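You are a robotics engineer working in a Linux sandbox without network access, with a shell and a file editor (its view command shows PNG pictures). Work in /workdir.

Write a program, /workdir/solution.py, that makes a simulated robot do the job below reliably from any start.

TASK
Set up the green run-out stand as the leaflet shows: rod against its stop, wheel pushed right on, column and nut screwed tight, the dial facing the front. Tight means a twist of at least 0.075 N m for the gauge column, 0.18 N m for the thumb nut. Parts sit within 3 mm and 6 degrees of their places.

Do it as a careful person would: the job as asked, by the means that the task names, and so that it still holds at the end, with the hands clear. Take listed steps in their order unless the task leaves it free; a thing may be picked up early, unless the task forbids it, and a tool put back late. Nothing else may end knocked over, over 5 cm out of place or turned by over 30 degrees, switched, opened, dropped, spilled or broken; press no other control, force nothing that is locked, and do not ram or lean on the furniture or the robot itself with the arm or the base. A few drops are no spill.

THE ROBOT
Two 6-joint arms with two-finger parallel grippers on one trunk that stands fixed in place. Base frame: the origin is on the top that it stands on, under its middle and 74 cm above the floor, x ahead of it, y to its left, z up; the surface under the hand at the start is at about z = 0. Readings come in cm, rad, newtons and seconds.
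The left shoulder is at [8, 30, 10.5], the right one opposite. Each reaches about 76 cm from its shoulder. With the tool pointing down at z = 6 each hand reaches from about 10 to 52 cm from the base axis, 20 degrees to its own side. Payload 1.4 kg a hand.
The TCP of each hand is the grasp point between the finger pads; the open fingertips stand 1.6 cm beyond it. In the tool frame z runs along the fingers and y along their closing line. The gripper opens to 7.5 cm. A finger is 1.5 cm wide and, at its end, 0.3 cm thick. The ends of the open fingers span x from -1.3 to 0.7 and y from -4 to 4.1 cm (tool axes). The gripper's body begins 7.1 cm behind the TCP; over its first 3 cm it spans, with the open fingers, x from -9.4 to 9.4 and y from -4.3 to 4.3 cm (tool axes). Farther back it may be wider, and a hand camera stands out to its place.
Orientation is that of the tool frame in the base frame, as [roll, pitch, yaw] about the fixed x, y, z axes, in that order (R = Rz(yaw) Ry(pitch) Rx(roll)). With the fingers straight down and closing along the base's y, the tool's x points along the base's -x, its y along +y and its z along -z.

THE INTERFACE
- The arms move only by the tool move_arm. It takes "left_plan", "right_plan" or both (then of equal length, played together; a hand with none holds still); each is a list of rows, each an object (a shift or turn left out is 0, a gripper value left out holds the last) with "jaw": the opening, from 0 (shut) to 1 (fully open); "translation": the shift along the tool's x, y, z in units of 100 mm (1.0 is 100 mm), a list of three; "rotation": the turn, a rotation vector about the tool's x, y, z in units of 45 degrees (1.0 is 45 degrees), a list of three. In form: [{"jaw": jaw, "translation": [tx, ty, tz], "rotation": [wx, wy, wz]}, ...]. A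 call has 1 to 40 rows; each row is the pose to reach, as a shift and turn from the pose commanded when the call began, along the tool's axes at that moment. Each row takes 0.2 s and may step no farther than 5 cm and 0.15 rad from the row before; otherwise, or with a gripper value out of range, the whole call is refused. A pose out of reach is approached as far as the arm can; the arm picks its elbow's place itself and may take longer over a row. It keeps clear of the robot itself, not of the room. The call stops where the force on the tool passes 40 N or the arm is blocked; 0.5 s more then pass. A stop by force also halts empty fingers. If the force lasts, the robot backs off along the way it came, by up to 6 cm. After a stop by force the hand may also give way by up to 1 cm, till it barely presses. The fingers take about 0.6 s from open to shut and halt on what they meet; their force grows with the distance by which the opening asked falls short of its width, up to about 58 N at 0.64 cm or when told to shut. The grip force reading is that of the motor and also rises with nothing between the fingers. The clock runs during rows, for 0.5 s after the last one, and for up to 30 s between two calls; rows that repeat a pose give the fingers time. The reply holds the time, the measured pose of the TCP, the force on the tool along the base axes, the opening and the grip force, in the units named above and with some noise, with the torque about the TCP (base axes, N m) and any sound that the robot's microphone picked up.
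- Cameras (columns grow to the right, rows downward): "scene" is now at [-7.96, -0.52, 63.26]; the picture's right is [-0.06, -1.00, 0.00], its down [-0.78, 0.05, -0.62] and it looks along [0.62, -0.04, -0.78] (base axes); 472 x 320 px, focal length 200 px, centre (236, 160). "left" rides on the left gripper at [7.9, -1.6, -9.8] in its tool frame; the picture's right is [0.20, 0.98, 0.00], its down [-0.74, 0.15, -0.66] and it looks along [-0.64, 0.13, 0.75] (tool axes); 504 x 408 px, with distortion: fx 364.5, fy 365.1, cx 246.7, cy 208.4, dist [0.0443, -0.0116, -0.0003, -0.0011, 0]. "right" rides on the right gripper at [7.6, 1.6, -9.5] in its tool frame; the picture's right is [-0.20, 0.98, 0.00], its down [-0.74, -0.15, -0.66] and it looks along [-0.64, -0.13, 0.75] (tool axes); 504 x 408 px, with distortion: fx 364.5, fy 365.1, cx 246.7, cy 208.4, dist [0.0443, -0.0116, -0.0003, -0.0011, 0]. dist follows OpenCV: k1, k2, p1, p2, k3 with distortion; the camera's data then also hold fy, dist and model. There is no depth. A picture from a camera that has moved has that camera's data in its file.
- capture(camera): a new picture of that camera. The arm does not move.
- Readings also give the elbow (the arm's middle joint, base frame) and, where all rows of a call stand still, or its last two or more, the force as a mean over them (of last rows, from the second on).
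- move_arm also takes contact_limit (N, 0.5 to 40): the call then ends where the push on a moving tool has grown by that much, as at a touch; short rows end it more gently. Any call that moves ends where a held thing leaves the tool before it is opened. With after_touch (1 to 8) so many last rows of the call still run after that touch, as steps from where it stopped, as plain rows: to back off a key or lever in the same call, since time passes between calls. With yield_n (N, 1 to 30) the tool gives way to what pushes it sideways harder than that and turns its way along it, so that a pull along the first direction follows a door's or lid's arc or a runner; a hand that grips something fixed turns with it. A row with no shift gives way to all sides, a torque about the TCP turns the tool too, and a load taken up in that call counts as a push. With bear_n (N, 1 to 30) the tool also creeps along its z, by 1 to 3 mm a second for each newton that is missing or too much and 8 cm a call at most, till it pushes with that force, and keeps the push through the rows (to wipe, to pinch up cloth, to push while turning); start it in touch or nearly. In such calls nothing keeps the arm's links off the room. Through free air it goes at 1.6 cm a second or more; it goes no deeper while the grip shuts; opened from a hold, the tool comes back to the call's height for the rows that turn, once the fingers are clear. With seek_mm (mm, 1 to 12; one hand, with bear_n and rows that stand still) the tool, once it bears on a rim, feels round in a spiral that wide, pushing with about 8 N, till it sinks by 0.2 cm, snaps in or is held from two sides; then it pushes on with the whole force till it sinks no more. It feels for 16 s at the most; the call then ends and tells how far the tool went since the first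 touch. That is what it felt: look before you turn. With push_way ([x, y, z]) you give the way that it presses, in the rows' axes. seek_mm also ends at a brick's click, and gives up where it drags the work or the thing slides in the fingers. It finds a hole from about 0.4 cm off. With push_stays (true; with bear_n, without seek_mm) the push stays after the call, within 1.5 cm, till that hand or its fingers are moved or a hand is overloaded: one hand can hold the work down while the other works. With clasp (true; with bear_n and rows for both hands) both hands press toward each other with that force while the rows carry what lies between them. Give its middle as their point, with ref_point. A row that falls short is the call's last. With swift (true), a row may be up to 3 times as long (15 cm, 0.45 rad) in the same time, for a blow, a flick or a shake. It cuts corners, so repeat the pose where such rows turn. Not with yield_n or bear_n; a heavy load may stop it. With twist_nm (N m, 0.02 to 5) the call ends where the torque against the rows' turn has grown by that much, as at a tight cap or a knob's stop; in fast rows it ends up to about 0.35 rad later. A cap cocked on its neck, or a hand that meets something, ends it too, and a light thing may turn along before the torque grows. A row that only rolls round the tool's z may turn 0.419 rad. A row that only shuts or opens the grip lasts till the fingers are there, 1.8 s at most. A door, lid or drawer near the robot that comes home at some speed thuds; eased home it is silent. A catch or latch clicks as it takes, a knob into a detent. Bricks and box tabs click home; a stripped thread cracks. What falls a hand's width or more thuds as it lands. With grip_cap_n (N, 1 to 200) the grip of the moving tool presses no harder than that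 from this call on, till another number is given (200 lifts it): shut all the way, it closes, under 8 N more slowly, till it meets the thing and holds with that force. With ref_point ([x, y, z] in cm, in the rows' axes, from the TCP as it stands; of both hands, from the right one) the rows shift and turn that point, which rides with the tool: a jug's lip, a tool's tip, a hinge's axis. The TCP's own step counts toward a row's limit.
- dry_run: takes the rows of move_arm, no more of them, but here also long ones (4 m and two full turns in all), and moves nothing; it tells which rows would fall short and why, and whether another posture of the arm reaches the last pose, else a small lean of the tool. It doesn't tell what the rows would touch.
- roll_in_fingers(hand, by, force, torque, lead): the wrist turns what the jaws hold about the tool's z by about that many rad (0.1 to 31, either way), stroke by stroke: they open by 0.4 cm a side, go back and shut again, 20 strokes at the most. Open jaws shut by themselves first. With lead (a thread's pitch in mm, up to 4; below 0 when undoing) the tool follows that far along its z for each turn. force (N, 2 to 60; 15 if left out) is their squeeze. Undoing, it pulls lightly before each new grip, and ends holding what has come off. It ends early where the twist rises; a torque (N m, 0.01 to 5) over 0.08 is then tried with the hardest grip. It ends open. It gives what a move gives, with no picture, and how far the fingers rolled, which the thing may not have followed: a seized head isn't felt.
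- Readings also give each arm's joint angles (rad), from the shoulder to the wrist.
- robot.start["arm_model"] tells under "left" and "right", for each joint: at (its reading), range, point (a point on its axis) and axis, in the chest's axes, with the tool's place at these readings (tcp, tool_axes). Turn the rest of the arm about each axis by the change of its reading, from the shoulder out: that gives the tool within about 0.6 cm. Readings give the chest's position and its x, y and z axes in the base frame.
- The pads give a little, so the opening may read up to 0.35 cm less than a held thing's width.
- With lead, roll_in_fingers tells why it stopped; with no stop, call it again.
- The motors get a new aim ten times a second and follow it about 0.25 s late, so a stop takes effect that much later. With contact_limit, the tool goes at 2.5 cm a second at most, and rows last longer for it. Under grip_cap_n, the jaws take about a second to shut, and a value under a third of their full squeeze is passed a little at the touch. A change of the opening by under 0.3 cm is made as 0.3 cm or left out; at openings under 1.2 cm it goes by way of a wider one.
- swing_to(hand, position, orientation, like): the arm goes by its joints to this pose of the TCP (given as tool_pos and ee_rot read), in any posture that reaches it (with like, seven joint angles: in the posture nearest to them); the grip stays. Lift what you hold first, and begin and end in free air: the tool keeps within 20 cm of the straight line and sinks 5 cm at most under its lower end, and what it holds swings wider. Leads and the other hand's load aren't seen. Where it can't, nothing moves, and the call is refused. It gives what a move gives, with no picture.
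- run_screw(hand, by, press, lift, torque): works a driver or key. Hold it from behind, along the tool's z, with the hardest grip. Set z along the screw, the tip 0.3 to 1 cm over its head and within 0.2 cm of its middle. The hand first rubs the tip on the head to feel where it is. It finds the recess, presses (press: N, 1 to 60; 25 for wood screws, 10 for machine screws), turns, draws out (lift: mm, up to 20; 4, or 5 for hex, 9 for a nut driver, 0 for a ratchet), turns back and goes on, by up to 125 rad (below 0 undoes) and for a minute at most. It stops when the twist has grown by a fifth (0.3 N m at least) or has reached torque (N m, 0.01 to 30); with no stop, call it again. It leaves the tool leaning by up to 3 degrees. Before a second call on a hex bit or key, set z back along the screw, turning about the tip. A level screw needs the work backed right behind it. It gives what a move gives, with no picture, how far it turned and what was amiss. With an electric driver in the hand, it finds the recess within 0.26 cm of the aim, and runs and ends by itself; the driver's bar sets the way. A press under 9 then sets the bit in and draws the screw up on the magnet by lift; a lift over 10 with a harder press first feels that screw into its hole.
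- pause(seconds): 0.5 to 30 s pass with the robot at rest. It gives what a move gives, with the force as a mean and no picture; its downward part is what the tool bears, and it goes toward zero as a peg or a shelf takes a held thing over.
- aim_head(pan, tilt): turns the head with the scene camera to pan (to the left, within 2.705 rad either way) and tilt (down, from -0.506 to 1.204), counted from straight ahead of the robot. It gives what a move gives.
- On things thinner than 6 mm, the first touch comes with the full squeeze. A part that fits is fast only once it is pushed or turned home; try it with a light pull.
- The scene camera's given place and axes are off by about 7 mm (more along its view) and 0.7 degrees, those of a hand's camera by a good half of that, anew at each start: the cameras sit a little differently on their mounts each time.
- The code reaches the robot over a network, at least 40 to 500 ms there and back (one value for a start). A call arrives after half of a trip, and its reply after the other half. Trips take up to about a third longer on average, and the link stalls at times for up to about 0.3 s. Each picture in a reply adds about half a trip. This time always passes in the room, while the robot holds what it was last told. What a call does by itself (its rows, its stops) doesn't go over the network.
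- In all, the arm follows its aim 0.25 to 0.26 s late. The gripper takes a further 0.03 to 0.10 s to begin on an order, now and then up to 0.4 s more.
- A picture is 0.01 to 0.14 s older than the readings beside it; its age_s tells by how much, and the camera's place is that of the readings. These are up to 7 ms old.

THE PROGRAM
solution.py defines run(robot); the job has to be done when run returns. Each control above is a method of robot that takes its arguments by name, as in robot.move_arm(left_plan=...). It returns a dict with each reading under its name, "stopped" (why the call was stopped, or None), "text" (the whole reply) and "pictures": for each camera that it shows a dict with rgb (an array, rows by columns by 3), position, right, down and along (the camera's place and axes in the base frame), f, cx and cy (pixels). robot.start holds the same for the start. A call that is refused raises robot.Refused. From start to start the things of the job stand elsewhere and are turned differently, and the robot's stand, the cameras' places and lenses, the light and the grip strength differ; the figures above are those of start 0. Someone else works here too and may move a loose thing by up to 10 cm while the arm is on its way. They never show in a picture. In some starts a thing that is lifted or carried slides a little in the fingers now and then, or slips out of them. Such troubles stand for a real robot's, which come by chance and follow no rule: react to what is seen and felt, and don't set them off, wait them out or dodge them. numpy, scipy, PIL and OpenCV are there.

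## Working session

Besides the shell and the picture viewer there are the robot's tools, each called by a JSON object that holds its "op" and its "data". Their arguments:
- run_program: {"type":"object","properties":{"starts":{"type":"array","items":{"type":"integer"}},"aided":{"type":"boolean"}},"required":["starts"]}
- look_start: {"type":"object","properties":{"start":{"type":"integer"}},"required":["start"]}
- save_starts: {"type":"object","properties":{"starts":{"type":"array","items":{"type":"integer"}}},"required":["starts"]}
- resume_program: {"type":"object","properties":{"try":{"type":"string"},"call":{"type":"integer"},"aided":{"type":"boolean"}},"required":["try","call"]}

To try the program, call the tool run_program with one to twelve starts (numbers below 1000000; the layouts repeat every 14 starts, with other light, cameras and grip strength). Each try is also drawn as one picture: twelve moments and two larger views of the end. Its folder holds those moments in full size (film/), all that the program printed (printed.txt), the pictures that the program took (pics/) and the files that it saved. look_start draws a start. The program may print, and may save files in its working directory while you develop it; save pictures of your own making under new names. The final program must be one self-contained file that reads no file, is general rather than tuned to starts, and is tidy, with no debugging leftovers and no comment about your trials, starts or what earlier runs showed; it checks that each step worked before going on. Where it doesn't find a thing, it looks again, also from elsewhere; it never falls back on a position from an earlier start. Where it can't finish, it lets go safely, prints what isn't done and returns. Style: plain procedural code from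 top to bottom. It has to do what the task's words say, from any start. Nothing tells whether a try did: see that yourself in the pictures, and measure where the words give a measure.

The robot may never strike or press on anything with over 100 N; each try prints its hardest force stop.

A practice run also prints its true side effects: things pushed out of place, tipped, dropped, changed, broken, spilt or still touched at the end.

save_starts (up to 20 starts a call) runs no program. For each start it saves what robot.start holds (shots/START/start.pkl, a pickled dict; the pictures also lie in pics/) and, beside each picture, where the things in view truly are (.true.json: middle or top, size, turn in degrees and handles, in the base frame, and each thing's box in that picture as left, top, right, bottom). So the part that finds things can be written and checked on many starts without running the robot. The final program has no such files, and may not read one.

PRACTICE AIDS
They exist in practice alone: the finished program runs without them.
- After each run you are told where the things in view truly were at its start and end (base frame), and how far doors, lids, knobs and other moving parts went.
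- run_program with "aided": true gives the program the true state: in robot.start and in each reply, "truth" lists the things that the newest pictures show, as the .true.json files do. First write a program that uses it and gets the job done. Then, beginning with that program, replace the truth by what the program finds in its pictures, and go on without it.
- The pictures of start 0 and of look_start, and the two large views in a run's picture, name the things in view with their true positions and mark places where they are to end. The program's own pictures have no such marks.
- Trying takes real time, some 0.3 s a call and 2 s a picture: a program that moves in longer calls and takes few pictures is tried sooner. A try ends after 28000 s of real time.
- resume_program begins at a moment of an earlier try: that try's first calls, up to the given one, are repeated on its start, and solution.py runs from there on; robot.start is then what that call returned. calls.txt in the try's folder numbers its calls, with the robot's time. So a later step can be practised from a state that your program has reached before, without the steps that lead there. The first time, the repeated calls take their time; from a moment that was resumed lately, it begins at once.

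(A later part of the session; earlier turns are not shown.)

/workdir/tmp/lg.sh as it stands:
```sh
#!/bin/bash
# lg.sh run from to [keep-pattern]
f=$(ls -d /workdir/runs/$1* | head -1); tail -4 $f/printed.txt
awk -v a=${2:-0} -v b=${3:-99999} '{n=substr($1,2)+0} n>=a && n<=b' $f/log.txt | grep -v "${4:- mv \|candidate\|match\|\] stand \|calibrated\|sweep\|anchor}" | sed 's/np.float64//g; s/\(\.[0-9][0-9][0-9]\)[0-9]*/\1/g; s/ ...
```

```bash
cd /workdir; W=190 tmp/lg.sh 032_start1 0 260 | head -150
```

```text
Trying again: no hand can get at the nut.
Trying again: no hand can get at the nut.
Trying again: no hand can get at the nut.
Stopped, as the nut could not be moved where it should go. Not done: nut, dial.
[11 16s] mount left [ 0.013 -0.094 -0.4 -0.005 -0.001 -0.01 ] [86 87 40] [86 88 44]
[18 28s] mount right [ 0.176 0.002 -0.146 0.001 -0.004 0.002] [86 88 44] [87 88 44]
[18 28s] spot 1944.101 [ 0. 7.5 0. 0. 0. -0.052]
[91 232s] found leaflet 0.767 [21.87 4.388 0.22 0.001 0.005 0.02 ]
[91 232s] found cradle 0.345 [ 9.532 32.388 -0.051 0. 0.008 -0.149]
[91 232s] found board 0.644 [ 14.888 -31.142 0.032 -0.002 0.005 -0.555]
[91 232s] found vee 0.739 [-13.018 1.838 -0.042 -0.002 -0.002 1.898]
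[91 232s] found second vee 0.736 [-14.651 14.002 -0.031 -0.001 -0.004 1.866]
[91 232s] found stop 0.821 [ 11.668 -29.145 1.06 -0.001 -0.005 0.065]
[91 232s] found wheel 0.848 [ 5.834 28.835 4.182 1.564 -0.153 -0.155]
[91 232s] found rod 0.652 [15.526 43.281 3.32 1.565 -0.149 -0.166]
[91 232s] found sleeve 0.878 [-22.292 -21.864 -0.068 0.005 0.001 -0.009]
[91 232s] found nut 0.834 [ -1.775 -24.278 -0.051 -0.007 0.016 0.026]
[91 232s] found dial 0.624 [ 19.736 -42.749 2.313 -1. -1.476 1.426]
[91 232s] found arm 0.882 [ -9.758 -11.156 -0.02 -0.002 -0.001 1.355]
[91 232s] found column 0.499 [ -4.008 -38.031 1.599 0.816 1.825 1.617]
[91 232s] kept survey
[95 271s] look vee 0.741 [-12.99 1.827 0.005 -0.007 -0.002 1.898] ((0.050), (0.004))
[95 271s] in place? vee 14.155 1.243
[95 271s] plan vee False [] 1.383 left [-13.096 2.107 2.507 1.745 2.436 -0.153] False
[97 279s] stand-off vee 0.736 0.045 0.007 [-13.012 1.875 0.005 -0. 0. 1.901]
[105 289s] gripped vee 2.57 2.6
[110 302s] measure vee 0.752 [-0.097 0.02 0.052 0. -0.004 -0.005] [75 83] [84 86]
[110 302s] measure vee 0.712 [-0.097 0.023 0.053 0. -0.004 -0.007] [76 83] [85 86]
[110 302s] held vee [-0.07 6.953 4.833 -0.004 -0.003 0.001]
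[112 305s] lower 1.535 1.651 [0.08 0.028 1.651] [-0.002 -0.002 0.001]
[113 306s] lower 1.17 1.256 [0.058 0.036 1.256] [ 0. -0. 0.001]
[114 308s] lower 0.82 0.801 [-0.066 -0.012 0.801] [ 0.002 0.002 -0.003]
[115 309s] lower 0.47 0.555 [-0.018 -0.013 0.555] [ 0. -0. -0.002]
[116 310s] lower 0.12 0.267 [-0.011 0.015 0.267] [-0.002 -0.001 -0.002]
[117 312s] lower -0.23 -0.003 [-0.019 -0.014 -0.003] [-0.002 -0.001 -0.002]
[118 313s] lower -0.692 -0.013 [-0.019 -0.025 -0.013] [-0.002 -0.001 -0.002]
[119 314s] lower -1.158 -0.023 [-0.019 -0.024 -0.023] [-0.002 -0.001 -0.002]
[119 314s] inserted vee 0 -0.023
[127 331s] look vee 0.839 [-0.018 7.015 2.19 0. -0.004 -0.005] ((0.041), (0.005))
[127 331s] in place? vee 0.032 0.006
[127 331s] kept vee
[131 340s] look second vee 0.789 [-14.686 13.962 -0.006 0.001 0. 1.867] ((0.050), (0.004))
[131 340s] in place? second vee 25.654 1.275
[131 340s] plan second vee False [] 2.255 right [-14.553 13.532 2.376 -2.225 1.648 0.596] False
[131 340s] no route left [ 0. -0.35 1.45 1.3 1.571 0. ]
[131 340s] no route left [-0.4 -0.35 1.45 1.3 1.571 0. ]
[131 340s] no route left [-0.8 -0.35 1.45 1.3 1.571 0. ]
[131 340s] no route left [-1.3 -0.35 1.45 1.3 1.571 0. ]
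[142 356s] gripped second vee 0.0 2.6
[142 356s] trouble the fingers did not close on the second vee
[150 372s] look second vee 0.796 [-14.647 13.964 0.01 -0.003 -0.007 1.867] ((0.027), (0.006))
[150 372s] in place? second vee 25.637 1.274
[150 372s] plan second vee False [] 2.254 right [-14.528 13.529 2.376 -2.226 1.647 0.596] False
[150 372s] no route left [ 0. -0.35 1.45 1.3 1.571 0. ]
[150 372s] no route left [-0.4 -0.35 1.45 1.3 1.571 0. ]
[150 372s] no route left [-0.8 -0.35 1.45 1.3 1.571 0. ]
[150 372s] no route left [-1.3 -0.35 1.45 1.3 1.571 0. ]
[161 391s] gripped second vee 0.0 2.6
[161 391s] trouble the fingers did not close on the second vee
[169 408s] look second vee 0.772 [-14.633 13.981 -0.015 0.012 -0.006 -1.273] ((0.025), (0.012))
[169 408s] in place? second vee 25.647 1.273
[169 408s] plan second vee False [] 2.255 right [-14.524 13.542 2.376 -2.227 1.646 0.597] False
[169 408s] no route left [ 0. -0.35 1.45 1.3 1.571 0. ]
[169 408s] no route left [-0.4 -0.35 1.45 1.3 1.571 0. ]
[169 408s] no route left [-0.8 -0.35 1.45 1.3 1.571 0. ]
[169 408s] no route left [-1.3 -0.35 1.45 1.3 1.571 0. ]
[171 415s] stand-off second vee 0.635 0.044 0.012 [-14.702 13.954 -0.015 -0. -0. -1.272]
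[180 424s] gripped second vee 0.0 2.6
[180 424s] trouble the fingers did not close on the second vee
[184 430s] no route left [ 0. -0.35 1.45 1.3 1.571 0. ]
[184 430s] no route left [-0.4 -0.35 1.45 1.3 1.571 0. ]
[184 430s] no route left [-0.8 -0.35 1.45 1.3 1.571 0. ]
[184 430s] no route left [-1.3 -0.35 1.45 1.3 1.571 0. ]
[184 430s] no route right [0.833 0.569 1.583 0.764 0.474 1.344]
[188 445s] look second vee 0.736 [-14.686 13.992 0.005 0.004 -0.002 1.866] ((0.040), (0.004))
[188 445s] in place? second vee 25.671 1.276
[188 445s] plan second vee False [] 2.255 right [-14.553 13.556 2.376 -2.224 1.649 0.596] False
[188 445s] no route left [ 0. -0.35 1.45 1.3 1.571 0. ]
[188 445s] no route left [-0.4 -0.35 1.45 1.3 1.571 0. ]
[188 445s] no route left [-0.8 -0.35 1.45 1.3 1.571 0. ]
[188 445s] no route left [-1.3 -0.35 1.45 1.3 1.571 0. ]
[190 453s] stand-off second vee 0.662 0.025 0.004 [-14.708 13.986 0.005 -0. 0. 1.867]
[199 462s] gripped second vee 0.0 2.6
[199 462s] trouble the fingers did not close on the second vee
[207 480s] look second vee 0.813 [-14.684 13.959 0.017 -0.001 0. -1.276] ((0.037), (0.001))
[207 480s] in place? second vee 25.652 1.276
[207 480s] plan second vee False [] 2.254 right [-14.553 13.532 2.376 -2.224 1.649 0.596] False
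[207 480s] no route left [ 0. -0.35 1.45 1.3 1.571 0. ]
[207 480s] no route left [-0.4 -0.35 1.45 1.3 1.571 0. ]
[207 480s] no route left [-0.8 -0.35 1.45 1.3 1.571 0. ]
[207 480s] no route left [-1.3 -0.35 1.45 1.3 1.571 0. ]
[209 487s] stand-off second vee 0.724 0.022 0.002 [-14.693 13.942 0.017 0. 0. -1.274]
[218 496s] gripped second vee 0.0 2.6
[218 496s] trouble the fingers did not close on the second vee
[226 513s] look second vee 0.815 [-14.665 13.967 -0.011 -0.001 -0.002 1.866] ((0.042), (0.002))
[226 513s] in place? second vee 25.65 1.276
[226 513s] plan second vee False [] 2.254 right [-14.539 13.536 2.376 -2.224 1.649 0.596] False
[229 522s] stand-off second vee 0.632 0.264 0.004 [-14.783 14.203 -0.011 -0. 0. 1.862]
[235 530s] gripped second vee 2.57 2.6
[240 545s] measure second vee 0.78 [ 0.055 -0.009 -0.177 0. -0.009 0.003] [88 53] [90 55]
[240 545s] measure second vee 0.741 [ 0.056 -0.007 -0.179 0. -0.009 0.002] [89 53] [90 55]
[240 545s] held second vee [-0.472 -6.786 5.054 -0.001 -0.028 3.14 ]
[243 549s] lower 1.502 1.496 [ 0.084 -0.011 1.496] [-0.003 0.001 0.001]
[244 550s] lower 1.152 1.295 [ 0.075 -0.017 1.295] [-0.001 0.001 0.001]
[245 551s] lower 1.122 1.294 [0.046 0.003 1.294] [-0.001 0.001 0.002]
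[246 552s] lower 0.772 0.954 [-0.031 -0.038 0.954] [-0.001 0.001 0.004]
[247 554s] lower 0.422 0.582 [-0.106 0.024 0.582] [ 0.001 -0.004 0.002]
[248 555s] lower 0.072 0.262 [-0.042 -0.027 0.262] [ 0.001 -0.005 -0.002]
[249 556s] lower -0.278 -0.018 [-0.05 -0.017 -0.018] [ 0.001 -0.005 -0.002]
[250 557s] lower -0.747 -0.048 [-0.06 -0.008 -0.048] [ 0.001 -0.005 -0.002]
[250 557s] inserted second vee 0 -0.048
[258 573s] look second vee 0.798 [ 0.055 -7.052 2.187 -0.006 0. 3.141] ((0.113), (0.001))
[258 573s] in place? second vee 0.071 0.004
[258 573s] kept second vee
```

View /workdir/runs/032_start1/film.png

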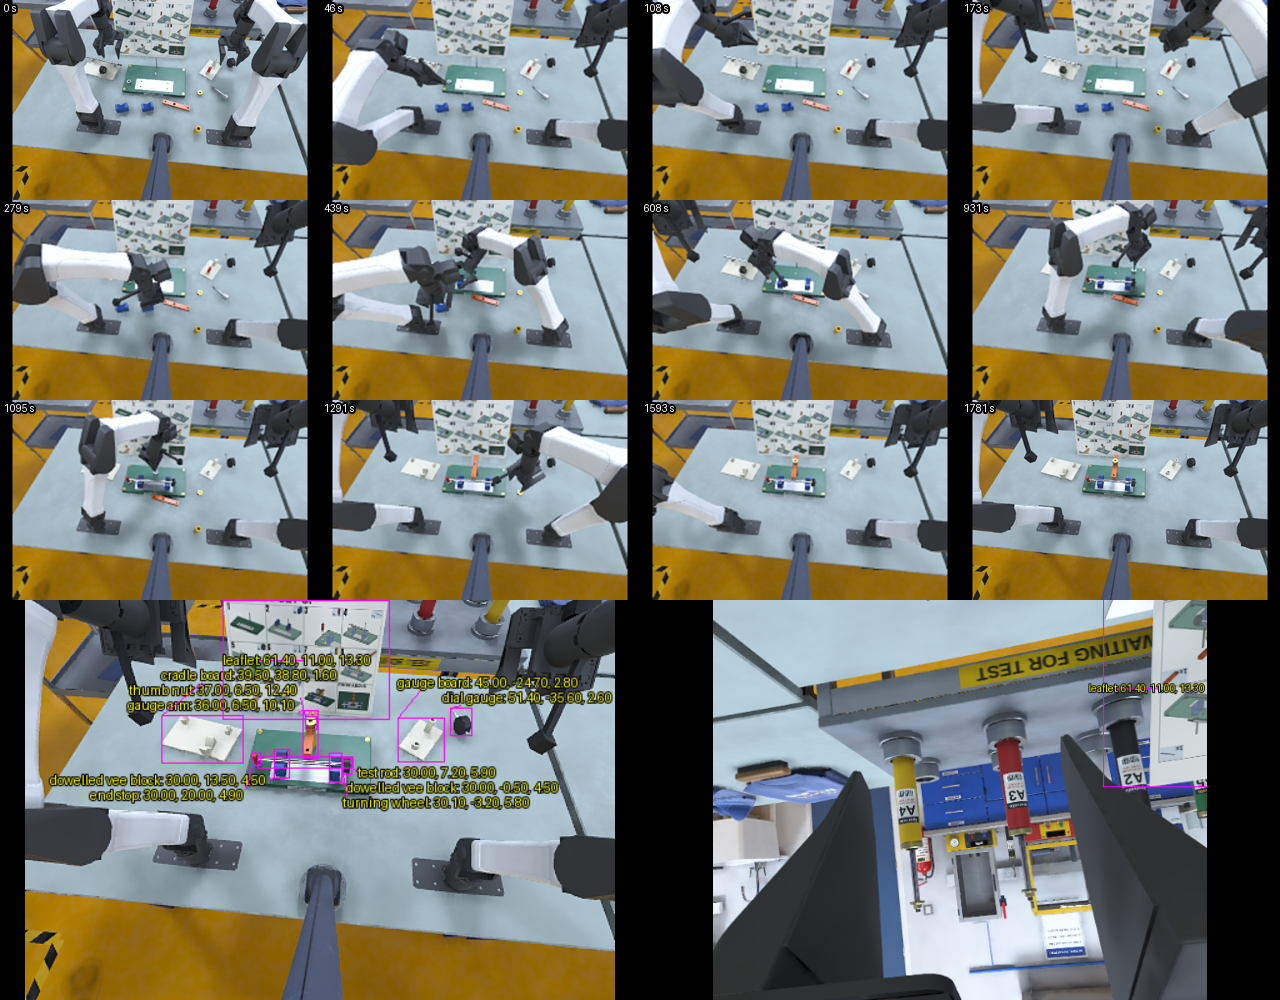

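```bash
cd /workdir; W=330 tmp/lg.sh 032_start1 128 146 'candidate\|match' | tail -n +5; echo; W=330 tmp/lg.sh 032_start1 226 236 'candidate\|match' | tail -n +5
```

```text
[128 334s] mv l 10 [-14.43 14.96 12.08] lag [-0.03 0.04 0.07] [ 0.006 -0.003 0.001] F [1.8 0.6 0. ] T [-0.06 0. -0.04] w 7.46 0.1 
[129 334s] anchor left [-0.017 0.036 0.015 -0.001 0.002 -0.001] [101 29] [113 30]
[130 340s] mv l 26 [-16.61 12.91 12.18] lag [-0.1 -0.12 -0.02] [-0.005 0.004 0.003] F [-0.2 0. 0.3] T [ 0.02 0.01 -0.01] w 7.46 0.1 
[131 340s] anchor left [-0.051 0.007 -0.025 -0.001 -0.001 -0.001] [129 0] [148 0]
[131 340s] look second vee 0.789 [-14.686 13.962 -0.006 0.001 0. 1.867] ((0.050), (0.004))
[131 340s] in place? second vee 25.654 1.275
[131 340s] plan second vee False [] 2.255 right [-14.553 13.532 2.376 -2.225 1.648 0.596] False
[131 340s] no route left [ 0. -0.35 1.45 1.3 1.571 0. ]
[131 340s] no route left [-0.4 -0.35 1.45 1.3 1.571 0. ]
[131 340s] no route left [-0.8 -0.35 1.45 1.3 1.571 0. ]
[131 340s] no route left [-1.3 -0.35 1.45 1.3 1.571 0. ]
[132 347s] mv r 22 [ 0.82 0. 16.05] lag [-14.72 11.38 -9.78] [-0.046 0.025 0.542] F [-1. -0.8 0.8] T [-0.01 -0.02 -0.01] w 4.01 0.1 right hand out of reach, approached as far as the arm can: row 14 (row 14: the arm would meet the other arm; short by 1.7 cm and 0.052 rad)
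[133 347s] anchor right [-0.054 0.021 -0.058 0.003 -0.001 -0.001] [190 117] [202 125]
[134 348s] mv r 16 [-0.47 0.96 14.91] lag [-13.67 11.23 -10.12] [-0.038 0.019 0.489] F [-1.7 -1.9 -0.5] T [ 0.01 -0.02 -0.03] w 4.01 0.0 right hand out of reach, approached as far as the arm can: row 2 (row 2: the arm would meet the other arm; short by 1.0 cm and 0.017 rad)
[135 349s] mv r 15 [-0.48 0.96 14.91] lag [-13.67 11.23 -10.12] [-0.038 0.021 0.49 ] F [ 0.4 0.5 -0.3] T [-0.01 0. -0.02] w 4.01 0.1 right hand out of reach, approached as far as the arm can: row 1 (row 1: the arm would meet the other arm; short by 1.5 cm and 0.035 rad)
[136 350s] mv r 15 [-0.48 0.96 14.91] lag [-13.67 11.23 -10.12] [-0.038 0.021 0.49 ] F [-0.2 -0.7 0.1] T [ 0.01 -0.01 -0.03] w 4.01 0.0 right hand out of reach, approached as far as the arm can: row 1 (row 1: the arm would meet the other arm; short by 1.5 cm and 0.035 rad)
[137 351s] mv r 15 [-0.48 0.96 14.91] lag [-13.67 11.23 -10.12] [-0.038 0.021 0.49 ] F [-0.2 -0.7 0.4] T [ 0. -0.05 0. ] w 4.01 0.2 right hand out of reach, approached as far as the arm can: row 1 (row 1: the arm would meet the other arm; short by 1.4 cm and 0.035 rad)
[138 351s] mv r 34 [-0.48 0.96 14.91] lag [-14.07 12.57 -12.54] [-0.038 0.021 0.49 ] F [ 0.6 -1. 0.2] T [-0.01 -0.01 -0.02] w 4.01 0.1 right hand out of reach, approached as far as the arm can: row 1 (row 1: the arm would meet the other arm; short by 0.7 cm and 0.017 rad)
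[139 352s] mv r 34 [-0.48 0.96 14.91] lag [-14.07 12.57 -12.54] [-0.038 0.021 0.49 ] F [ 0.1 -0.3 -1.1] T [-0.02 0.01 0.01] w 4.01 0.1 right hand out of reach, approached as far as the arm can: row 1 (row 1: the arm would meet the other arm; short by 0.7 cm and 0.017 rad)
[140 353s] mv r 34 [-0.48 0.96 14.91] lag [-14.07 12.57 -12.54] [-0.038 0.021 0.49 ] F [-1.1 -0.3 0.7] T [ 0. 0. -0.03] w 4.01 0.1 right hand out of reach, approached as far as the arm can: row 1 (row 1: the arm would meet the other arm; short by 0.7 cm and 0.017 rad)
[141 354s] mv r 34 [-0.48 0.96 14.9 ] lag [-14.07 12.57 -12.53] [-0.038 0.021 0.49 ] F [ 0.2 -0.7 0. ] T [-0.03 -0.02 0. ] w 4.01 0.0 right hand out of reach, approached as far as the arm can: row 1 (row 1: the arm would meet the other arm; short by 0.7 cm and 0.017 rad)
[142 356s] mv r 4 [-0.44 1.08 14.8 ] lag [-0.04 -0.12 0.1 ] [ 0.001 -0. -0.005] F [-0.4 0.3 -0.5] T [-0.02 0.01 0. ] w 0.0 44.5 
[142 356s] gripped second vee 0.0 2.6
[142 356s] trouble the fingers did not close on the second vee
[143 357s] mv r 5 [-0.46 1.1 14.79] lag [ 0.02 -0.02 0.01] [ 0. 0.001 -0.004] F [-1. -1.6 -0.4] T [-0.03 -0.01 -0.02] w 0.0 44.6 
[144 359s] mv r 4 [-0.46 1.12 14.8 ] lag [ 0.02 -0.04 0. ] [ 0. 0.001 -0.004] F [ 0.7 -0.1 -0.7] T [0. 0.01 0.02] w 4.01 0.0 
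[145 361s] mv r 8 [-1. -1.16 18.47] lag [ 0.03 -0.09 0.15] [ 0.007 -0.002 -0.002] F [-1.7 -1.7 -2.1] T [ 0.01 -0.04 0.01] w 4.01 0.1 
[146 365s] mv r 15 [ 0.9 -36.49 30.58] lag [-0.09 -0.02 0.06] [ 0.001 -0.004 -0.006] F [-0.2 0.3 0.2] T [ 0.01 -0.01 0.04] w 4.01 0.0 

[226 513s] anchor left [-0.101 0.022 -0.069 -0. -0.001 -0.002] [110 0] [118 0]
[226 513s] look second vee 0.815 [-14.665 13.967 -0.011 -0.001 -0.002 1.866] ((0.042), (0.002))
[226 513s] in place? second vee 25.65 1.276
[226 513s] plan second vee False [] 2.254 right [-14.539 13.536 2.376 -2.224 1.649 0.596] False
[227 517s] mv l 15 [ 0.56 23.5 31.74] lag [ 0.01 -0.04 0.16] [ 0.001 -0.012 -0.004] F [ 0.6 -1.4 1. ] T [-0.02 0.03 0.05] w 7.46 0.0 
[228 522s] mv r 24 [-13.71 11.37 6.51] lag [-0.17 0.01 -0.23] [-0.005 0.003 0.007] F [-0.3 -1.9 -0.5] T [0.01 0.01 0. ] w 4.01 0.0 
[229 522s] anchor right [-0.06 -0.085 -0.045 0.001 -0.001 0. ] [12 0] [14 0]
[229 522s] stand-off second vee 0.632 0.264 0.004 [-14.783 14.203 -0.011 -0. 0. 1.862]
[230 524s] mv r 3 [-14.17 12.44 4.71] lag [-0.08 -0.01 0.08] [ 0.004 -0.002 0.001] F [ 0.2 -0.1 0. ] T [-0.04 0.02 0.02] w 4.01 0.0 
[231 525s] mv r 5 [-14.64 13.65 2.42] lag [-0.01 0.12 -0.06] [ 0.004 -0.003 -0.002] F [ 0.2 -1.7 -0.9] T [-0.03 0. 0.04] w 4.01 0.0 
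[232 526s] mv r 2 [-14.67 13.89 2.27] lag [ 0.01 -0.12 0.09] [-0.007 0.003 -0.001] F [1.5 4.8 0.2] T [-0.02 0.03 0.05] w 4.01 0.2 
[233 528s] mv r 2 [-14.66 13.69 2.24] lag [0. 0.08 0.12] [ 0.003 0.001 -0.002] F [-0.2 -1.7 -0.3] T [-0.02 -0.01 0. ] w 4.01 0.0 
[234 528s] mv r 2 [-14.62 13.85 2.5 ] lag [-0.03 -0.08 -0.13] [-0.001 0.002 0.001] F [ 0.2 -1.5 -0.1] T [0. 0.01 0. ] w 4.01 0.1 
[235 530s] mv r 4 [-14.62 13.88 2.52] lag [ 0. -0.03 -0.02] [-0.002 -0.001 -0.001] F [ 0.4 -0.2 0.6] T [0.03 0.02 0.04] w 2.57 58.1 
[235 530s] gripped second vee 2.57 2.6
[236 532s] mv r 6 [-14.73 13.38 4.77] lag [0.08 0.4 1.09] [ 0.026 -0.007 0.001] F [ 0.3 -1. -2.4] T [0.03 0.01 0.03] w 2.57 58.1 
```

```bash
cd /workdir; W=200 tmp/lg.sh 032_start1 259 999 ' mv \|candidate\|match\|\] stand \|calibrated\|sweep\|anchor\|\] lower\|\] turn\|\] measure\|\] press' | tail -n +5
```

```text
[262 584s] look stop 0.792 [ 11.599 -29.146 1.045 -0.006 -0.004 0.068] ((0.068), (0.005))
[262 584s] in place? stop 44.049 0.007
[262 584s] plan stop False [] 2.515 right [ 11.388 -29.53 5.621 -1.414 2.267 0.379] False
[264 590s] stand-off stop 0.754 0.111 0.007 [ 11.652 -29.041 1.045 -0. -0. 0.012]
[270 598s] gripped stop 1.49 1.58
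[276 615s] held stop [-0.009 13.242 5.329 -0.017 0.008 1.051]
[286 627s] inserted stop 0 0.033
[294 645s] look stop 0.832 [ 0.043 13.325 2.281 -0.013 -0.006 0.992] ((0.227), (0.018))
[294 645s] in place? stop 0.052 0.014
[294 645s] kept stop
[298 654s] look rod 0.585 [15.559 43.422 3.336 1.57 -0.156 -0.153] ((0.160), (0.006))
[298 654s] in place? rod 33.897 0.197
[298 654s] plan rod False [] 1.694 left [13.39 32.536 3.785 -2.429 -1.993 0. ] False
[300 663s] stand-off rod 0.726 0.479 0.007 [15.016 43.5 3.235 1.566 -0.15 -0.15 ]
[304 669s] gripped rod 1.18 1.2
[309 682s] held rod [ 0.195 11.862 7.922 1.279 0.972 -1.06 ]
[319 695s] inserted rod 0 0.53
[335 724s] look rod 0.37 [ 1.027 13.632 6.646 1.383 0.985 -1.028] ((1.125), (0.036))
[335 724s] search rod 14 0.331
[335 724s] in place? rod 1.272 0.058
[335 724s] plan rod False [] 1.036 left [0.496 2.631 6.214 2.083 1.922 0.122] False
[337 732s] stand-off rod 0.739 0.305 0.036 [ 0.348 13.812 6.646 1.361 1.006 -1.002]
[344 741s] gripped rod 1.1 1.2
[349 752s] held rod [-0.423 13.034 10.73 1.4 1.072 -0.97 ]
[360 765s] inserted rod 0 -0.051
[370 789s] look rod 0.488 [-0.097 12.59 5.855 1.319 1.018 -1.009] ((1.075), (0.010))
[370 789s] in place? rod 0.046 0.006
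[370 789s] kept rod
[374 801s] look wheel 0.723 [ 5.639 29.049 4.237 1.567 -0.148 -0.149] ((0.295), (0.007))
[374 801s] in place? wheel 39.332 0.189
[374 801s] plan wheel False [] 2.632 left [ 5.657 29.148 5.187 -2.422 -2.001 0. ] False
[376 806s] stand-off wheel 0.709 0.054 0.008 [ 5.632 28.996 4.237 1.565 -0.155 -0.155]
[379 810s] gripped wheel 3.89 4
[381 818s] no route right [ 2.014 -0.675 2.239 1.402 2.412 1.745]
[382 818s] held wheel [ 0.128 -13.919 5.944 -0.902 -1.583 -1.582]
[393 835s] inserted wheel 0 -0.158
[405 857s] look wheel 0.69 [ 0.069 -9.666 5.785 -0.895 -1.553 -1.623] ((0.050), (0.052))
[405 857s] in place? wheel 0.205 0.04
[405 857s] kept wheel
[409 867s] look column 0.54 [ -4.27 -38.121 2.077 0.863 1.852 1.596] ((0.443), (0.038))
[409 867s] in place? column 37.073 1.722
[409 867s] plan column False [] 6.882 right [ 0.132 -34.002 2.398 0.906 -2.59 0.569] [ 9. -10.5 2.2 0. 0. 0. ]
[411 876s] stand-off column 0.491 0.087 0.046 [ -4.189 -38.184 2.022 0.818 1.836 1.638]
[414 881s] gripped column 1.1 1.2
[417 890s] held column [ 8.155 -10.892 3.677 0.005 0.047 1.306]
[432 916s] look column 0.673 [ 9.466 -9.868 2.198 -0.001 -0.002 1.264] ((0.457), (0.028))
[432 916s] in place? column 10.172 0.002
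[432 916s] plan column False [] 1.77 left [ 9.296 -9.686 7.601 1.135 2.576 -0.2 ] False
[432 916s] no route right [ 0. -0.35 1.45 1.3 1.571 0. ]
[435 930s] stand-off column 0.668 0.024 0.002 [ 9.481 -9.86 2.198 -0. 0. 1.332]
[441 938s] gripped column 1.1 1.2
[447 951s] held column [ 6.79 -0.149 5.084 -0.001 -0.016 -0.002]
[455 961s] inserted column 0 0.349
[456 965s] stroke 1.25 -2.45
[466 986s] gripped column 1.1 1.2
[481 1013s] gripped column 1.1 1.2
[498 1041s] gripped column 1.1 1.2
[516 1070s] gripped column 1.1 1.2
[534 1098s] gripped column 1.1 1.2
[548 1119s] look column 0.623 [ 7.008 -0.01 2.229 -0. -0.001 -0.671] ((0.038), (0.001))
[548 1119s] in place? column 0.03 0.001
[548 1119s] kept column
[553 1131s] look sleeve 0.772 [-22.481 -22.012 0.01 0.008 0.015 -0.067] ((0.233), (0.014))
[553 1131s] in place? sleeve 37.037 0.017
[553 1131s] plan sleeve False [] 1.994 left [-22.287 -21.895 3.663 2.687 1.009 -0.72 ] False
[556 1143s] stand-off sleeve 0.826 0.243 0.017 [-22.484 -22.273 0.01 -0. 0. -0.045]
[562 1151s] gripped sleeve 2.47 2.56
[567 1165s] held sleeve [ 6.682 0.13 14.345 0.006 -0.011 -0.519]
[580 1181s] inserted sleeve 0 1.667
[592 1202s] look sleeve 0.847 [ 6.936 -0.107 4.383 -0.02 -0.001 -0.49 ] ((0.110), (0.018))
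[592 1202s] in place? sleeve 0.083 0.02
[592 1202s] kept sleeve
[597 1218s] look arm 0.832 [-7.34 -5.499 -0.006 -0.015 -0.007 1.362] ((6.153), (0.014))
[597 1218s] in place? arm 17.775 1.362
[597 1218s] plan arm False [] 4.341 right [-8.147 -9.261 1.826 -1.699 2.097 0.455] False
[599 1222s] stand-off arm 0.771 0.035 0.015 [-7.36 -5.528 -0.003 0. 0. 1.36 ]
[602 1227s] gripped arm 2.14 2.2
[607 1243s] held arm [ 6.949 -0.006 14.374 0.016 0.002 0.003]
[617 1255s] inserted arm 0 -0.046
[625 1272s] look arm 0.78 [ 7.034 -0.041 9.422 -0.005 0.002 0.001] ((0.050), (0.029))
[625 1272s] in place? arm 0.057 0.006
[625 1272s] kept arm
[630 1284s] look nut 0.81 [ -1.745 -24.279 -0.025 -0.003 0.013 0.095] ((0.038), (0.004))
[630 1284s] in place? nut 27.979 0.013
[630 1284s] plan nut False [] 4.358 left [ -1.89 -23.859 2.022 1.62 2.334 -0.286] False
[630 1284s] no route right [ 0. -0.35 1.45 1.3 1.571 0. ]
[630 1284s] no route right [-0.4 -0.35 1.45 1.3 1.571 0. ]
[630 1284s] no route right [-0.8 -0.35 1.45 1.3 1.571 0. ]
[630 1284s] no route right [-1.3 -0.35 1.45 1.3 1.571 0. ]
[630 1284s] no route left [ 1.107 0.88 0.805 1.157 1.532 -0.086]
[630 1284s] trouble the left arm finds no free way
[634 1298s] look nut 0.816 [ -1.764 -24.334 -0.015 -0.009 0.009 0.152] ((0.056), (0.007))
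[634 1298s] in place? nut 28.026 0.012
[634 1298s] plan nut False [] 4.378 left [ -1.936 -23.919 2.022 1.551 2.375 -0.273] False
[637 1309s] stand-off nut 0.772 0.322 0.012 [ -1.542 -24.567 -0.015 -0. 0. 0.229]
[646 1320s] gripped nut 2.69 2.8
[651 1331s] held nut [ 6.431 0.218 14.715 0.001 0.011 -0.558]
[659 1341s] inserted nut 0 1.302
[665 1346s] held nut [ 6.936 0.056 13.547 0.006 0.001 -0.525]
[671 1354s] inserted nut 1 1.29
[677 1358s] held nut [ 6.971 -0.062 13.571 0.005 0.008 -0.52 ]
[683 1366s] inserted nut 2 1.364
[689 1370s] held nut [ 7.102 -0.068 13.729 -0.004 -0.015 -0.52 ]
[696 1379s] inserted nut 3 1.32
[702 1383s] held nut [ 6.987 0.09 13.543 0.004 0.005 -0.521]
[711 1395s] inserted nut 4 1.359
[712 1397s] trouble the nut does not go in
[712 1397s] let go the nut cannot be put down as it is held
[712 1397s] let go the nut cannot be put down as it is held
[712 1397s] let go the nut cannot be put down as it is held
[712 1397s] let go the nut cannot be put down as it is held
[712 1397s] let go the nut cannot be put down as it is held
[712 1397s] let go the nut cannot be put down as it is held
[712 1397s] let go the nut cannot be put down as it is held
[712 1397s] let go the nut cannot be put down as it is held
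[712 1397s] let go the nut cannot be put down as it is held
[712 1397s] let go the nut cannot be put down as it is held
[712 1397s] let go the nut cannot be put down as it is held
[712 1397s] let go the nut cannot be put down as it is held
[712 1397s] let go the nut cannot be put down as it is held
[712 1397s] let go the nut cannot be put down as it is held
[712 1397s] let go the nut cannot be put down as it is held
[712 1397s] let go the nut cannot be put down as it is held
[712 1397s] let go the nut cannot be put down as it is held
[712 1397s] let go the nut cannot be put down as it is held
[712 1397s] let go the nut cannot be put down as it is held
[712 1397s] let go the nut cannot be put down as it is held
[712 1397s] let go the nut cannot be put down as it is held
[712 1397s] let go the nut cannot be put down as it is held
[712 1397s] let go the nut cannot be put down as it is held
[712 1397s] let go the nut cannot be put down as it is held
[712 1397s] let go the nut cannot be put down as it is held
[720 1412s] look nut 0.088 [ 6.627 -0.027 13.636 -0.009 -0.022 -0.194] ((0.537), (0.029))
[720 1412s] search nut 14 0.221
[724 1419s] look nut 0.051 [ 6.475 0.051 13.707 -0.011 -0.005 -0.416] ((0.630), (0.016))
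[728 1426s] search nut 25 0.18
[732 1436s] look nut 0.084 [ 7.158 0.392 13.913 0.004 -0.001 -0.359] ((0.572), (0.006))
[770 1540s] search nut 100 0.384
[774 1552s] look nut 0.093 [-34.942 -27.696 1.242 1.099 -1.364 -1.328] ((0.865), (0.197))
[777 1565s] no route left [2.213 0.127 1.695 0.844 2.143 1.862]
[777 1565s] no route left [ 2.479 0.571 1.388 1.277 2.718 -1.937]
[777 1565s] no route left [2.082 0.329 1.217 1.272 1.908 1.123]
[777 1565s] no route left [2.297 0.116 1.749 0.816 2.242 1.908]
[777 1565s] no route left [2.117 0.361 1.26 1.254 2.002 0.541]
[815 1678s] search nut 100 0.605
[820 1693s] look nut 0.548 [-1.346 14.792 0.954 0.095 2.152 2.181] ((0.259), (0.047))
[820 1693s] in place? nut 20.557 1.557
[820 1693s] plan nut False [] inf left [0. 0. 0. 0. 0. 0.] False
[820 1693s] trouble no hand can get at the nut
[824 1706s] look nut 0.453 [-1.164 14.643 0.942 0.179 2.183 2.166] ((0.253), (0.036))
[824 1706s] search nut 14 0.521
[828 1714s] look nut 0.608 [-4.83 15.24 1.019 1.203 1.216 1.255] ((0.375), (0.039))
[828 1714s] in place? nut 21.638 1.561
[828 1714s] plan nut False [] inf left [0. 0. 0. 0. 0. 0.] False
[828 1714s] trouble no hand can get at the nut
[832 1726s] look nut 0.399 [-4.836 15.405 1.02 1.241 1.106 1.108] ((0.039), (0.165))
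[832 1726s] search nut 14 0.47
[836 1734s] look nut 0.5 [-4.906 15.313 1.185 1.189 1.23 1.231] ((0.164), (0.051))
[836 1734s] in place? nut 21.649 1.566
[836 1734s] plan nut False [] inf left [0. 0. 0. 0. 0. 0.] False
[836 1734s] trouble no hand can get at the nut
[840 1744s] look nut 0.443 [-4.872 15.033 1.097 1.136 1.27 1.284] ((0.241), (0.070))
[840 1744s] search nut 14 0.068
[840 1744s] in place? nut 21.509 1.549
[840 1744s] plan nut False [] inf left [0. 0. 0. 0. 0. 0.] False
[840 1744s] trouble no hand can get at the nut
[844 1755s] look nut 0.515 [-4.67 15.287 0.935 1.2 1.229 1.202] ((0.336), (0.094))
[844 1755s] in place? nut 21.56 1.563
[844 1755s] plan nut False [] inf left [0. 0. 0. 0. 0. 0.] False
[844 1755s] trouble no hand can get at the nut
[848 1766s] look nut 0.594 [-4.716 15.244 0.829 1.198 1.186 1.237] ((0.102), (0.035))
[848 1766s] in place? nut 21.653 1.544
[848 1766s] plan nut False [] inf left [0. 0. 0. 0. 0. 0.] False
[848 1766s] trouble no hand can get at the nut
[852 1775s] look nut 0.508 [-4.738 15.324 1.021 1.201 1.237 1.229] ((0.194), (0.043))
[852 1775s] in place? nut 21.591 1.563
[852 1775s] plan nut False [] inf left [0. 0. 0. 0. 0. 0.] False
[852 1775s] trouble no hand can get at the nut
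```

```bash
cd /workdir; cat > tmp/ov.sh <<'E'
#!/bin/bash
W=${W:-150} /workdir/tmp/lg.sh $1 ${2:-0} ${3:-9999} ' mv \|candidate\|match\|\] stand \|calibrated\|sweep\|anchor\|\] lower\|\] turn\|\] measure\|\] press\|in place?\|kept\|let go\|mount\|spot' | tail -n +5 | uniq
E
chmod +x tmp/ov.sh; tmp/ov.sh 032_start2 | head -50; echo; tmp/ov.sh 032_start4 | grep -v 'no route' | head -75
```

```text
[92 231s] found leaflet 0.737 [22.166 -0.951 0.388 -0. 0. 0.003]
[92 231s] found cradle 0.371 [10.934 32.944 -0.047 0.001 -0.002 0.126]
[92 231s] found board 0.687 [ 8.268 -33.355 0.006 0. 0.003 0.067]
[92 231s] found vee 0.788 [-9.094 37.952 4.504 2.132 2.305 0.01 ]
[92 231s] found second vee 0.694 [29.4 31.264 -0.141 -0.026 -0.021 1.048]
[92 231s] found stop 0.783 [ 4.232 -33.564 1.14 0.012 0.007 0.023]
[92 231s] found wheel 0.765 [ 8.213 28.433 4.152 1.566 0.094 0.102]
[92 231s] found rod 0.737 [12.847 45.213 3.268 1.57 0.097 0.1 ]
[92 231s] found sleeve 0.787 [ 6.122 -41.752 0.013 -0.004 -0.01 -0.039]
[92 231s] found nut 0.803 [ -2.733 -26.596 -0.05 0. 0.014 0.033]
[92 231s] found dial 0.47 [ 11.427 -22.376 1.086 -0.595 -1.48 -0.652]
[92 231s] found arm 0.87 [ 18.125 -11.293 -0.018 -0.001 0.002 1.546]
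[92 231s] found column 0.508 [-11.167 -22.903 1.454 0.402 -2.143 -1.915]
[96 270s] look vee 0.582 [-9.152 37.916 4.705 -2.131 -2.287 -0.014] ((0.218), (0.019))
[96 270s] plan vee False [] inf left [0. 0. 0. 0. 0. 0.] False
[96 270s] trouble no hand can get at the vee
[100 278s] look vee 0.478 [-9.183 37.991 4.573 -2.129 -2.299 -0.017] ((0.149), (0.009))
[100 278s] search vee 14 0.638
[104 288s] look vee 0.777 [-8.998 38.107 0.128 0.013 0.006 -1.497] ((0.276), (0.010))
[104 288s] plan vee False [] 1.402 left [-8.992 37.883 2.55 -2.302 2.138 -0. ] False
[106 293s] stand-off vee 0.722 0.131 0.014 [-9.089 37.972 0.127 0. 0. -1.494]
[110 299s] gripped vee 2.58 2.6
[115 314s] held vee [-0.091 7.156 4.609 0.02 0.014 -3.14 ]
[125 328s] inserted vee 0 -0.033
[133 346s] look vee 0.78 [-0.02 6.949 2.18 -0.01 0.01 3.134] ((0.062), (0.005))
[137 356s] look second vee 0.758 [29.239 31.248 0.28 -0.005 -0.015 1.056] ((0.443), (0.021))
[137 356s] plan second vee False [] 2.623 left [28.881 31.427 2.848 0.713 2.709 -0.126] False
[139 360s] stand-off second vee -0.002 0.103 0.034 [29.247 31.285 0.2 -0. -0. 1.026]
[139 360s] trouble the second vee is not where it was
[143 370s] look second vee 0.006 [28.507 30.407 0.243 0.007 0.002 0.98 ] ((1.086), (0.078))
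[143 370s] search second vee 14 0.761
[147 381s] look second vee 0.757 [38.017 33.575 0.517 -0.003 -0.02 0.919] ((0.204), (0.005))
[147 381s] plan second vee False [] inf left [0. 0. 0. 0. 0. 0.] False
[147 381s] trouble no hand can get at the second vee
[151 390s] look second vee 0.762 [38.052 33.447 0.525 -0.001 -0.019 0.918] ((0.136), (0.002))
[151 390s] plan second vee False [] inf left [0. 0. 0. 0. 0. 0.] False
[151 390s] trouble no hand can get at the second vee
[155 400s] look second vee 0.752 [38.05 33.482 0.455 0.003 -0.018 0.916] ((0.075), (0.004))
[155 400s] plan second vee False [] inf left [0. 0. 0. 0. 0. 0.] False
[155 400s] trouble no hand can get at the second vee
[159 410s] look second vee 0.761 [37.922 33.574 0.517 -0.017 -0.017 0.916] ((0.208), (0.018))
[159 410s] plan second vee False [] inf left [0. 0. 0. 0. 0. 0.] False
[159 410s] trouble no hand can get at the second vee
[163 421s] look second vee 0.741 [37.839 33.458 0.647 -0.019 -0.016 0.91 ] ((0.189), (0.007))
[163 421s] plan second vee False [] inf left [0. 0. 0. 0. 0. 0.] False
[163 421s] trouble no hand can get at the second vee
[167 431s] look second vee 0.587 [37.991 33.745 0.505 0.003 -0.019 0.925] ((0.323), (0.026))
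[167 431s] plan second vee False [] inf left [0. 0. 0. 0. 0. 0.] False
[167 431s] trouble no hand can get at the second vee
[171 441s] look second vee 0.49 [37.907 33.57 0.501 -0. -0.014 0.921] ((0.180), (0.006))

[87 229s] found leaflet 0.772 [16.631 -5.447 0.311 -0.004 -0.004 0.041]
[87 229s] found cradle 0.349 [14.08 36.162 0.105 0.002 -0. -0.182]
[87 229s] found board 0.676 [ 13.085 -35.292 0.063 -0.007 0.002 -0.331]
[87 229s] found vee 0.831 [-13.361 35.657 0.013 0.003 -0. 1.447]
[87 229s] found second vee 0.766 [-15.278 22.78 -0.022 -0.001 -0.013 2.874]
[87 229s] found stop 0.786 [ 9.227 -33.834 1.257 -0.012 0.006 0.014]
[87 229s] found wheel 0.674 [10.2 32.802 4.148 1.55 -0.159 -0.148]
[87 229s] found rod 0.553 [19.857 47.448 3.099 1.566 -0.147 -0.142]
[87 229s] found sleeve 0.882 [ 5.534 -44.764 0.152 -0.016 0.007 -0.025]
[87 229s] found nut 0.83 [-10.501 -12.773 -0.108 0.001 0.009 0.025]
[87 229s] found dial 0.58 [ -7.893 -42.062 1.028 0.906 -1.327 0.979]
[87 229s] found arm 0.877 [-20.814 -22.663 0.052 -0.012 0.007 1.44 ]
[87 229s] found column 0.588 [ -2.303 -31.102 0.049 -0.008 -0.006 -3.048]
[91 267s] look vee 0.783 [-13.318 35.864 0.064 0.011 -0.013 1.443] ((0.184), (0.014))
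[91 267s] plan vee False [] 1.65 right [-13.36 35.543 2.507 -1.985 2.256 0.174] False
[93 276s] stand-off vee 0.725 0.187 0.016 [-13.5 35.889 0.064 -0. 0. 1.445]
[102 284s] gripped vee 0.0 2.6
[102 284s] trouble the fingers did not close on the vee
[110 302s] look vee 0.733 [-13.649 35.921 -0.024 0.012 0.009 1.445] ((0.148), (0.013))
[110 302s] plan vee False [] 1.65 right [-13.66 35.625 2.507 -1.987 2.255 0.174] False
[113 312s] stand-off vee 0.697 0.342 0.017 [-13.277 35.936 -0.025 -0. 0. 1.434]
[117 318s] gripped vee 2.57 2.6
[122 330s] held vee [-0.387 6.949 4.634 0.006 -0.036 -0.002]
[130 341s] inserted vee 0 -0.025
[138 357s] look vee 0.758 [ 0.053 7.016 2.164 0.008 -0.008 0.004] ((0.102), (0.011))
[142 368s] look second vee 0.768 [-15.328 22.738 0.082 0.013 -0.009 2.874] ((0.114), (0.009))
[142 368s] plan second vee False [] 1.401 right [-15.119 22.671 2.55 3.114 -0.419 0. ] False
[142 368s] trouble the right arm finds no free way
[146 380s] look second vee 0.729 [-15.305 22.742 0.071 -0.001 -0.013 2.875] ((0.010), (0.009))
[146 380s] plan second vee False [] 1.398 right [-15.115 22.672 2.55 3.114 -0.417 0. ] False
[148 388s] stand-off second vee 0.775 0.083 0.009 [-15.352 22.792 0.071 -0. -0. 2.878]
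[152 394s] gripped second vee 2.57 2.6
[157 410s] held second vee [ 0.086 -6.839 4.833 0.006 -0.013 -0.005]
[165 420s] inserted second vee 0 -0.03
[173 436s] look second vee 0.75 [-0.011 -7.038 2.192 -0.002 -0.006 0. ] ((0.051), (0.004))
[177 447s] look stop 0.844 [ 9.349 -34.185 1.383 -0.01 -0.007 0.094] ((0.387), (0.013))
[177 447s] plan stop False [] 1.6 right [ 9.036 -33.912 6.031 0.951 2.642 -0.168] False
[179 451s] stand-off stop 0.774 0.263 0.012 [ 9.431 -33.916 1.383 -0. 0. 0.111]
[184 458s] gripped stop 1.48 1.58
[189 472s] held stop [-0.152 12.878 4.99 -0.017 -0.029 0.003]
[199 485s] inserted stop 0 0.074
[207 501s] look stop 0.845 [ 0.051 13.354 2.296 0.004 -0.001 -0.049] ((0.150), (0.006))
[212 514s] look rod 0.75 [19.914 46.988 2.915 1.565 -0.147 -0.148] ((0.480), (0.004))
[212 514s] plan rod False [] 3.173 left [17.662 36.34 3.767 2.133 1.684 -0.141] False
[214 524s] stand-off rod 0.627 0.118 0.002 [19.814 47.08 2.938 1.566 -0.146 -0.146]
[220 532s] gripped rod 1.18 1.2
[224 541s] held rod [ 0.839 12.992 8.173 1.524 0.617 -0.606]
[237 559s] inserted rod 0 -0.138
[247 583s] look rod 0.023 [ 0.366 -10.488 6.042 -1.483 0.604 0.604] ((0.236), (3.119))
[247 583s] search rod 14 0.647
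[251 593s] look rod 0.583 [ -5.868 -14.877 0.587 0.05 2.201 2.197] ((0.344), (0.039))
[251 593s] plan rod False [] inf left [0. 0. 0. 0. 0. 0.] False
[251 593s] trouble no hand can get at the rod
[255 601s] look rod 0.66 [ -4.525 -16.034 0.659 0.016 -2.213 -2.214] ((1.311), (0.059))
[255 601s] plan rod False [] inf left [0. 0. 0. 0. 0. 0.] False
[255 601s] trouble no hand can get at the rod
[259 610s] look rod 0.442 [-5.223 8.483 0.812 -0.006 -2.221 2.221] ((0.920), (3.123))
[259 610s] search rod 14 0.742
[263 621s] look rod 0.742 [-5.023 16.035 1.539 1.573 0.003 0.009] ((2.722), (3.132))
[263 621s] plan rod False [] inf left [0. 0. 0. 0. 0. 0.] False
[263 621s] trouble no hand can get at the rod
[267 632s] look rod 0.118 [-5.403 16.176 1.517 1.57 0. -0.001] ((0.493), (0.008))
[267 632s] search rod 14 0.793
[271 641s] look rod 0.666 [ -5.632 -15.728 0.098 0.042 2.194 2.211] ((0.772), (3.102))
[271 641s] plan rod False [] inf left [0. 0. 0. 0. 0. 0.] False
[271 641s] trouble no hand can get at the rod
[275 649s] look rod 0.637 [ -5.836 -15.845 0.358 0.055 2.193 2.197] ((0.232), (0.014))
[275 649s] plan rod False [] inf left [0. 0. 0. 0. 0. 0.] False
[275 649s] trouble no hand can get at the rod
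[279 656s] look rod 0.664 [ -5.605 -15.905 0.016 0.046 2.2 2.205] ((0.354), (0.011))
[279 656s] plan rod False [] inf left [0. 0. 0. 0. 0. 0.] False
[279 656s] trouble no hand can get at the rod
[283 667s] look rod 0.583 [ -5.787 -16.424 0.414 0.048 2.199 2.198] ((0.648), (0.006))
[283 667s] plan rod False [] inf left [0. 0. 0. 0. 0. 0.] False
[283 667s] trouble no hand can get at the rod
```

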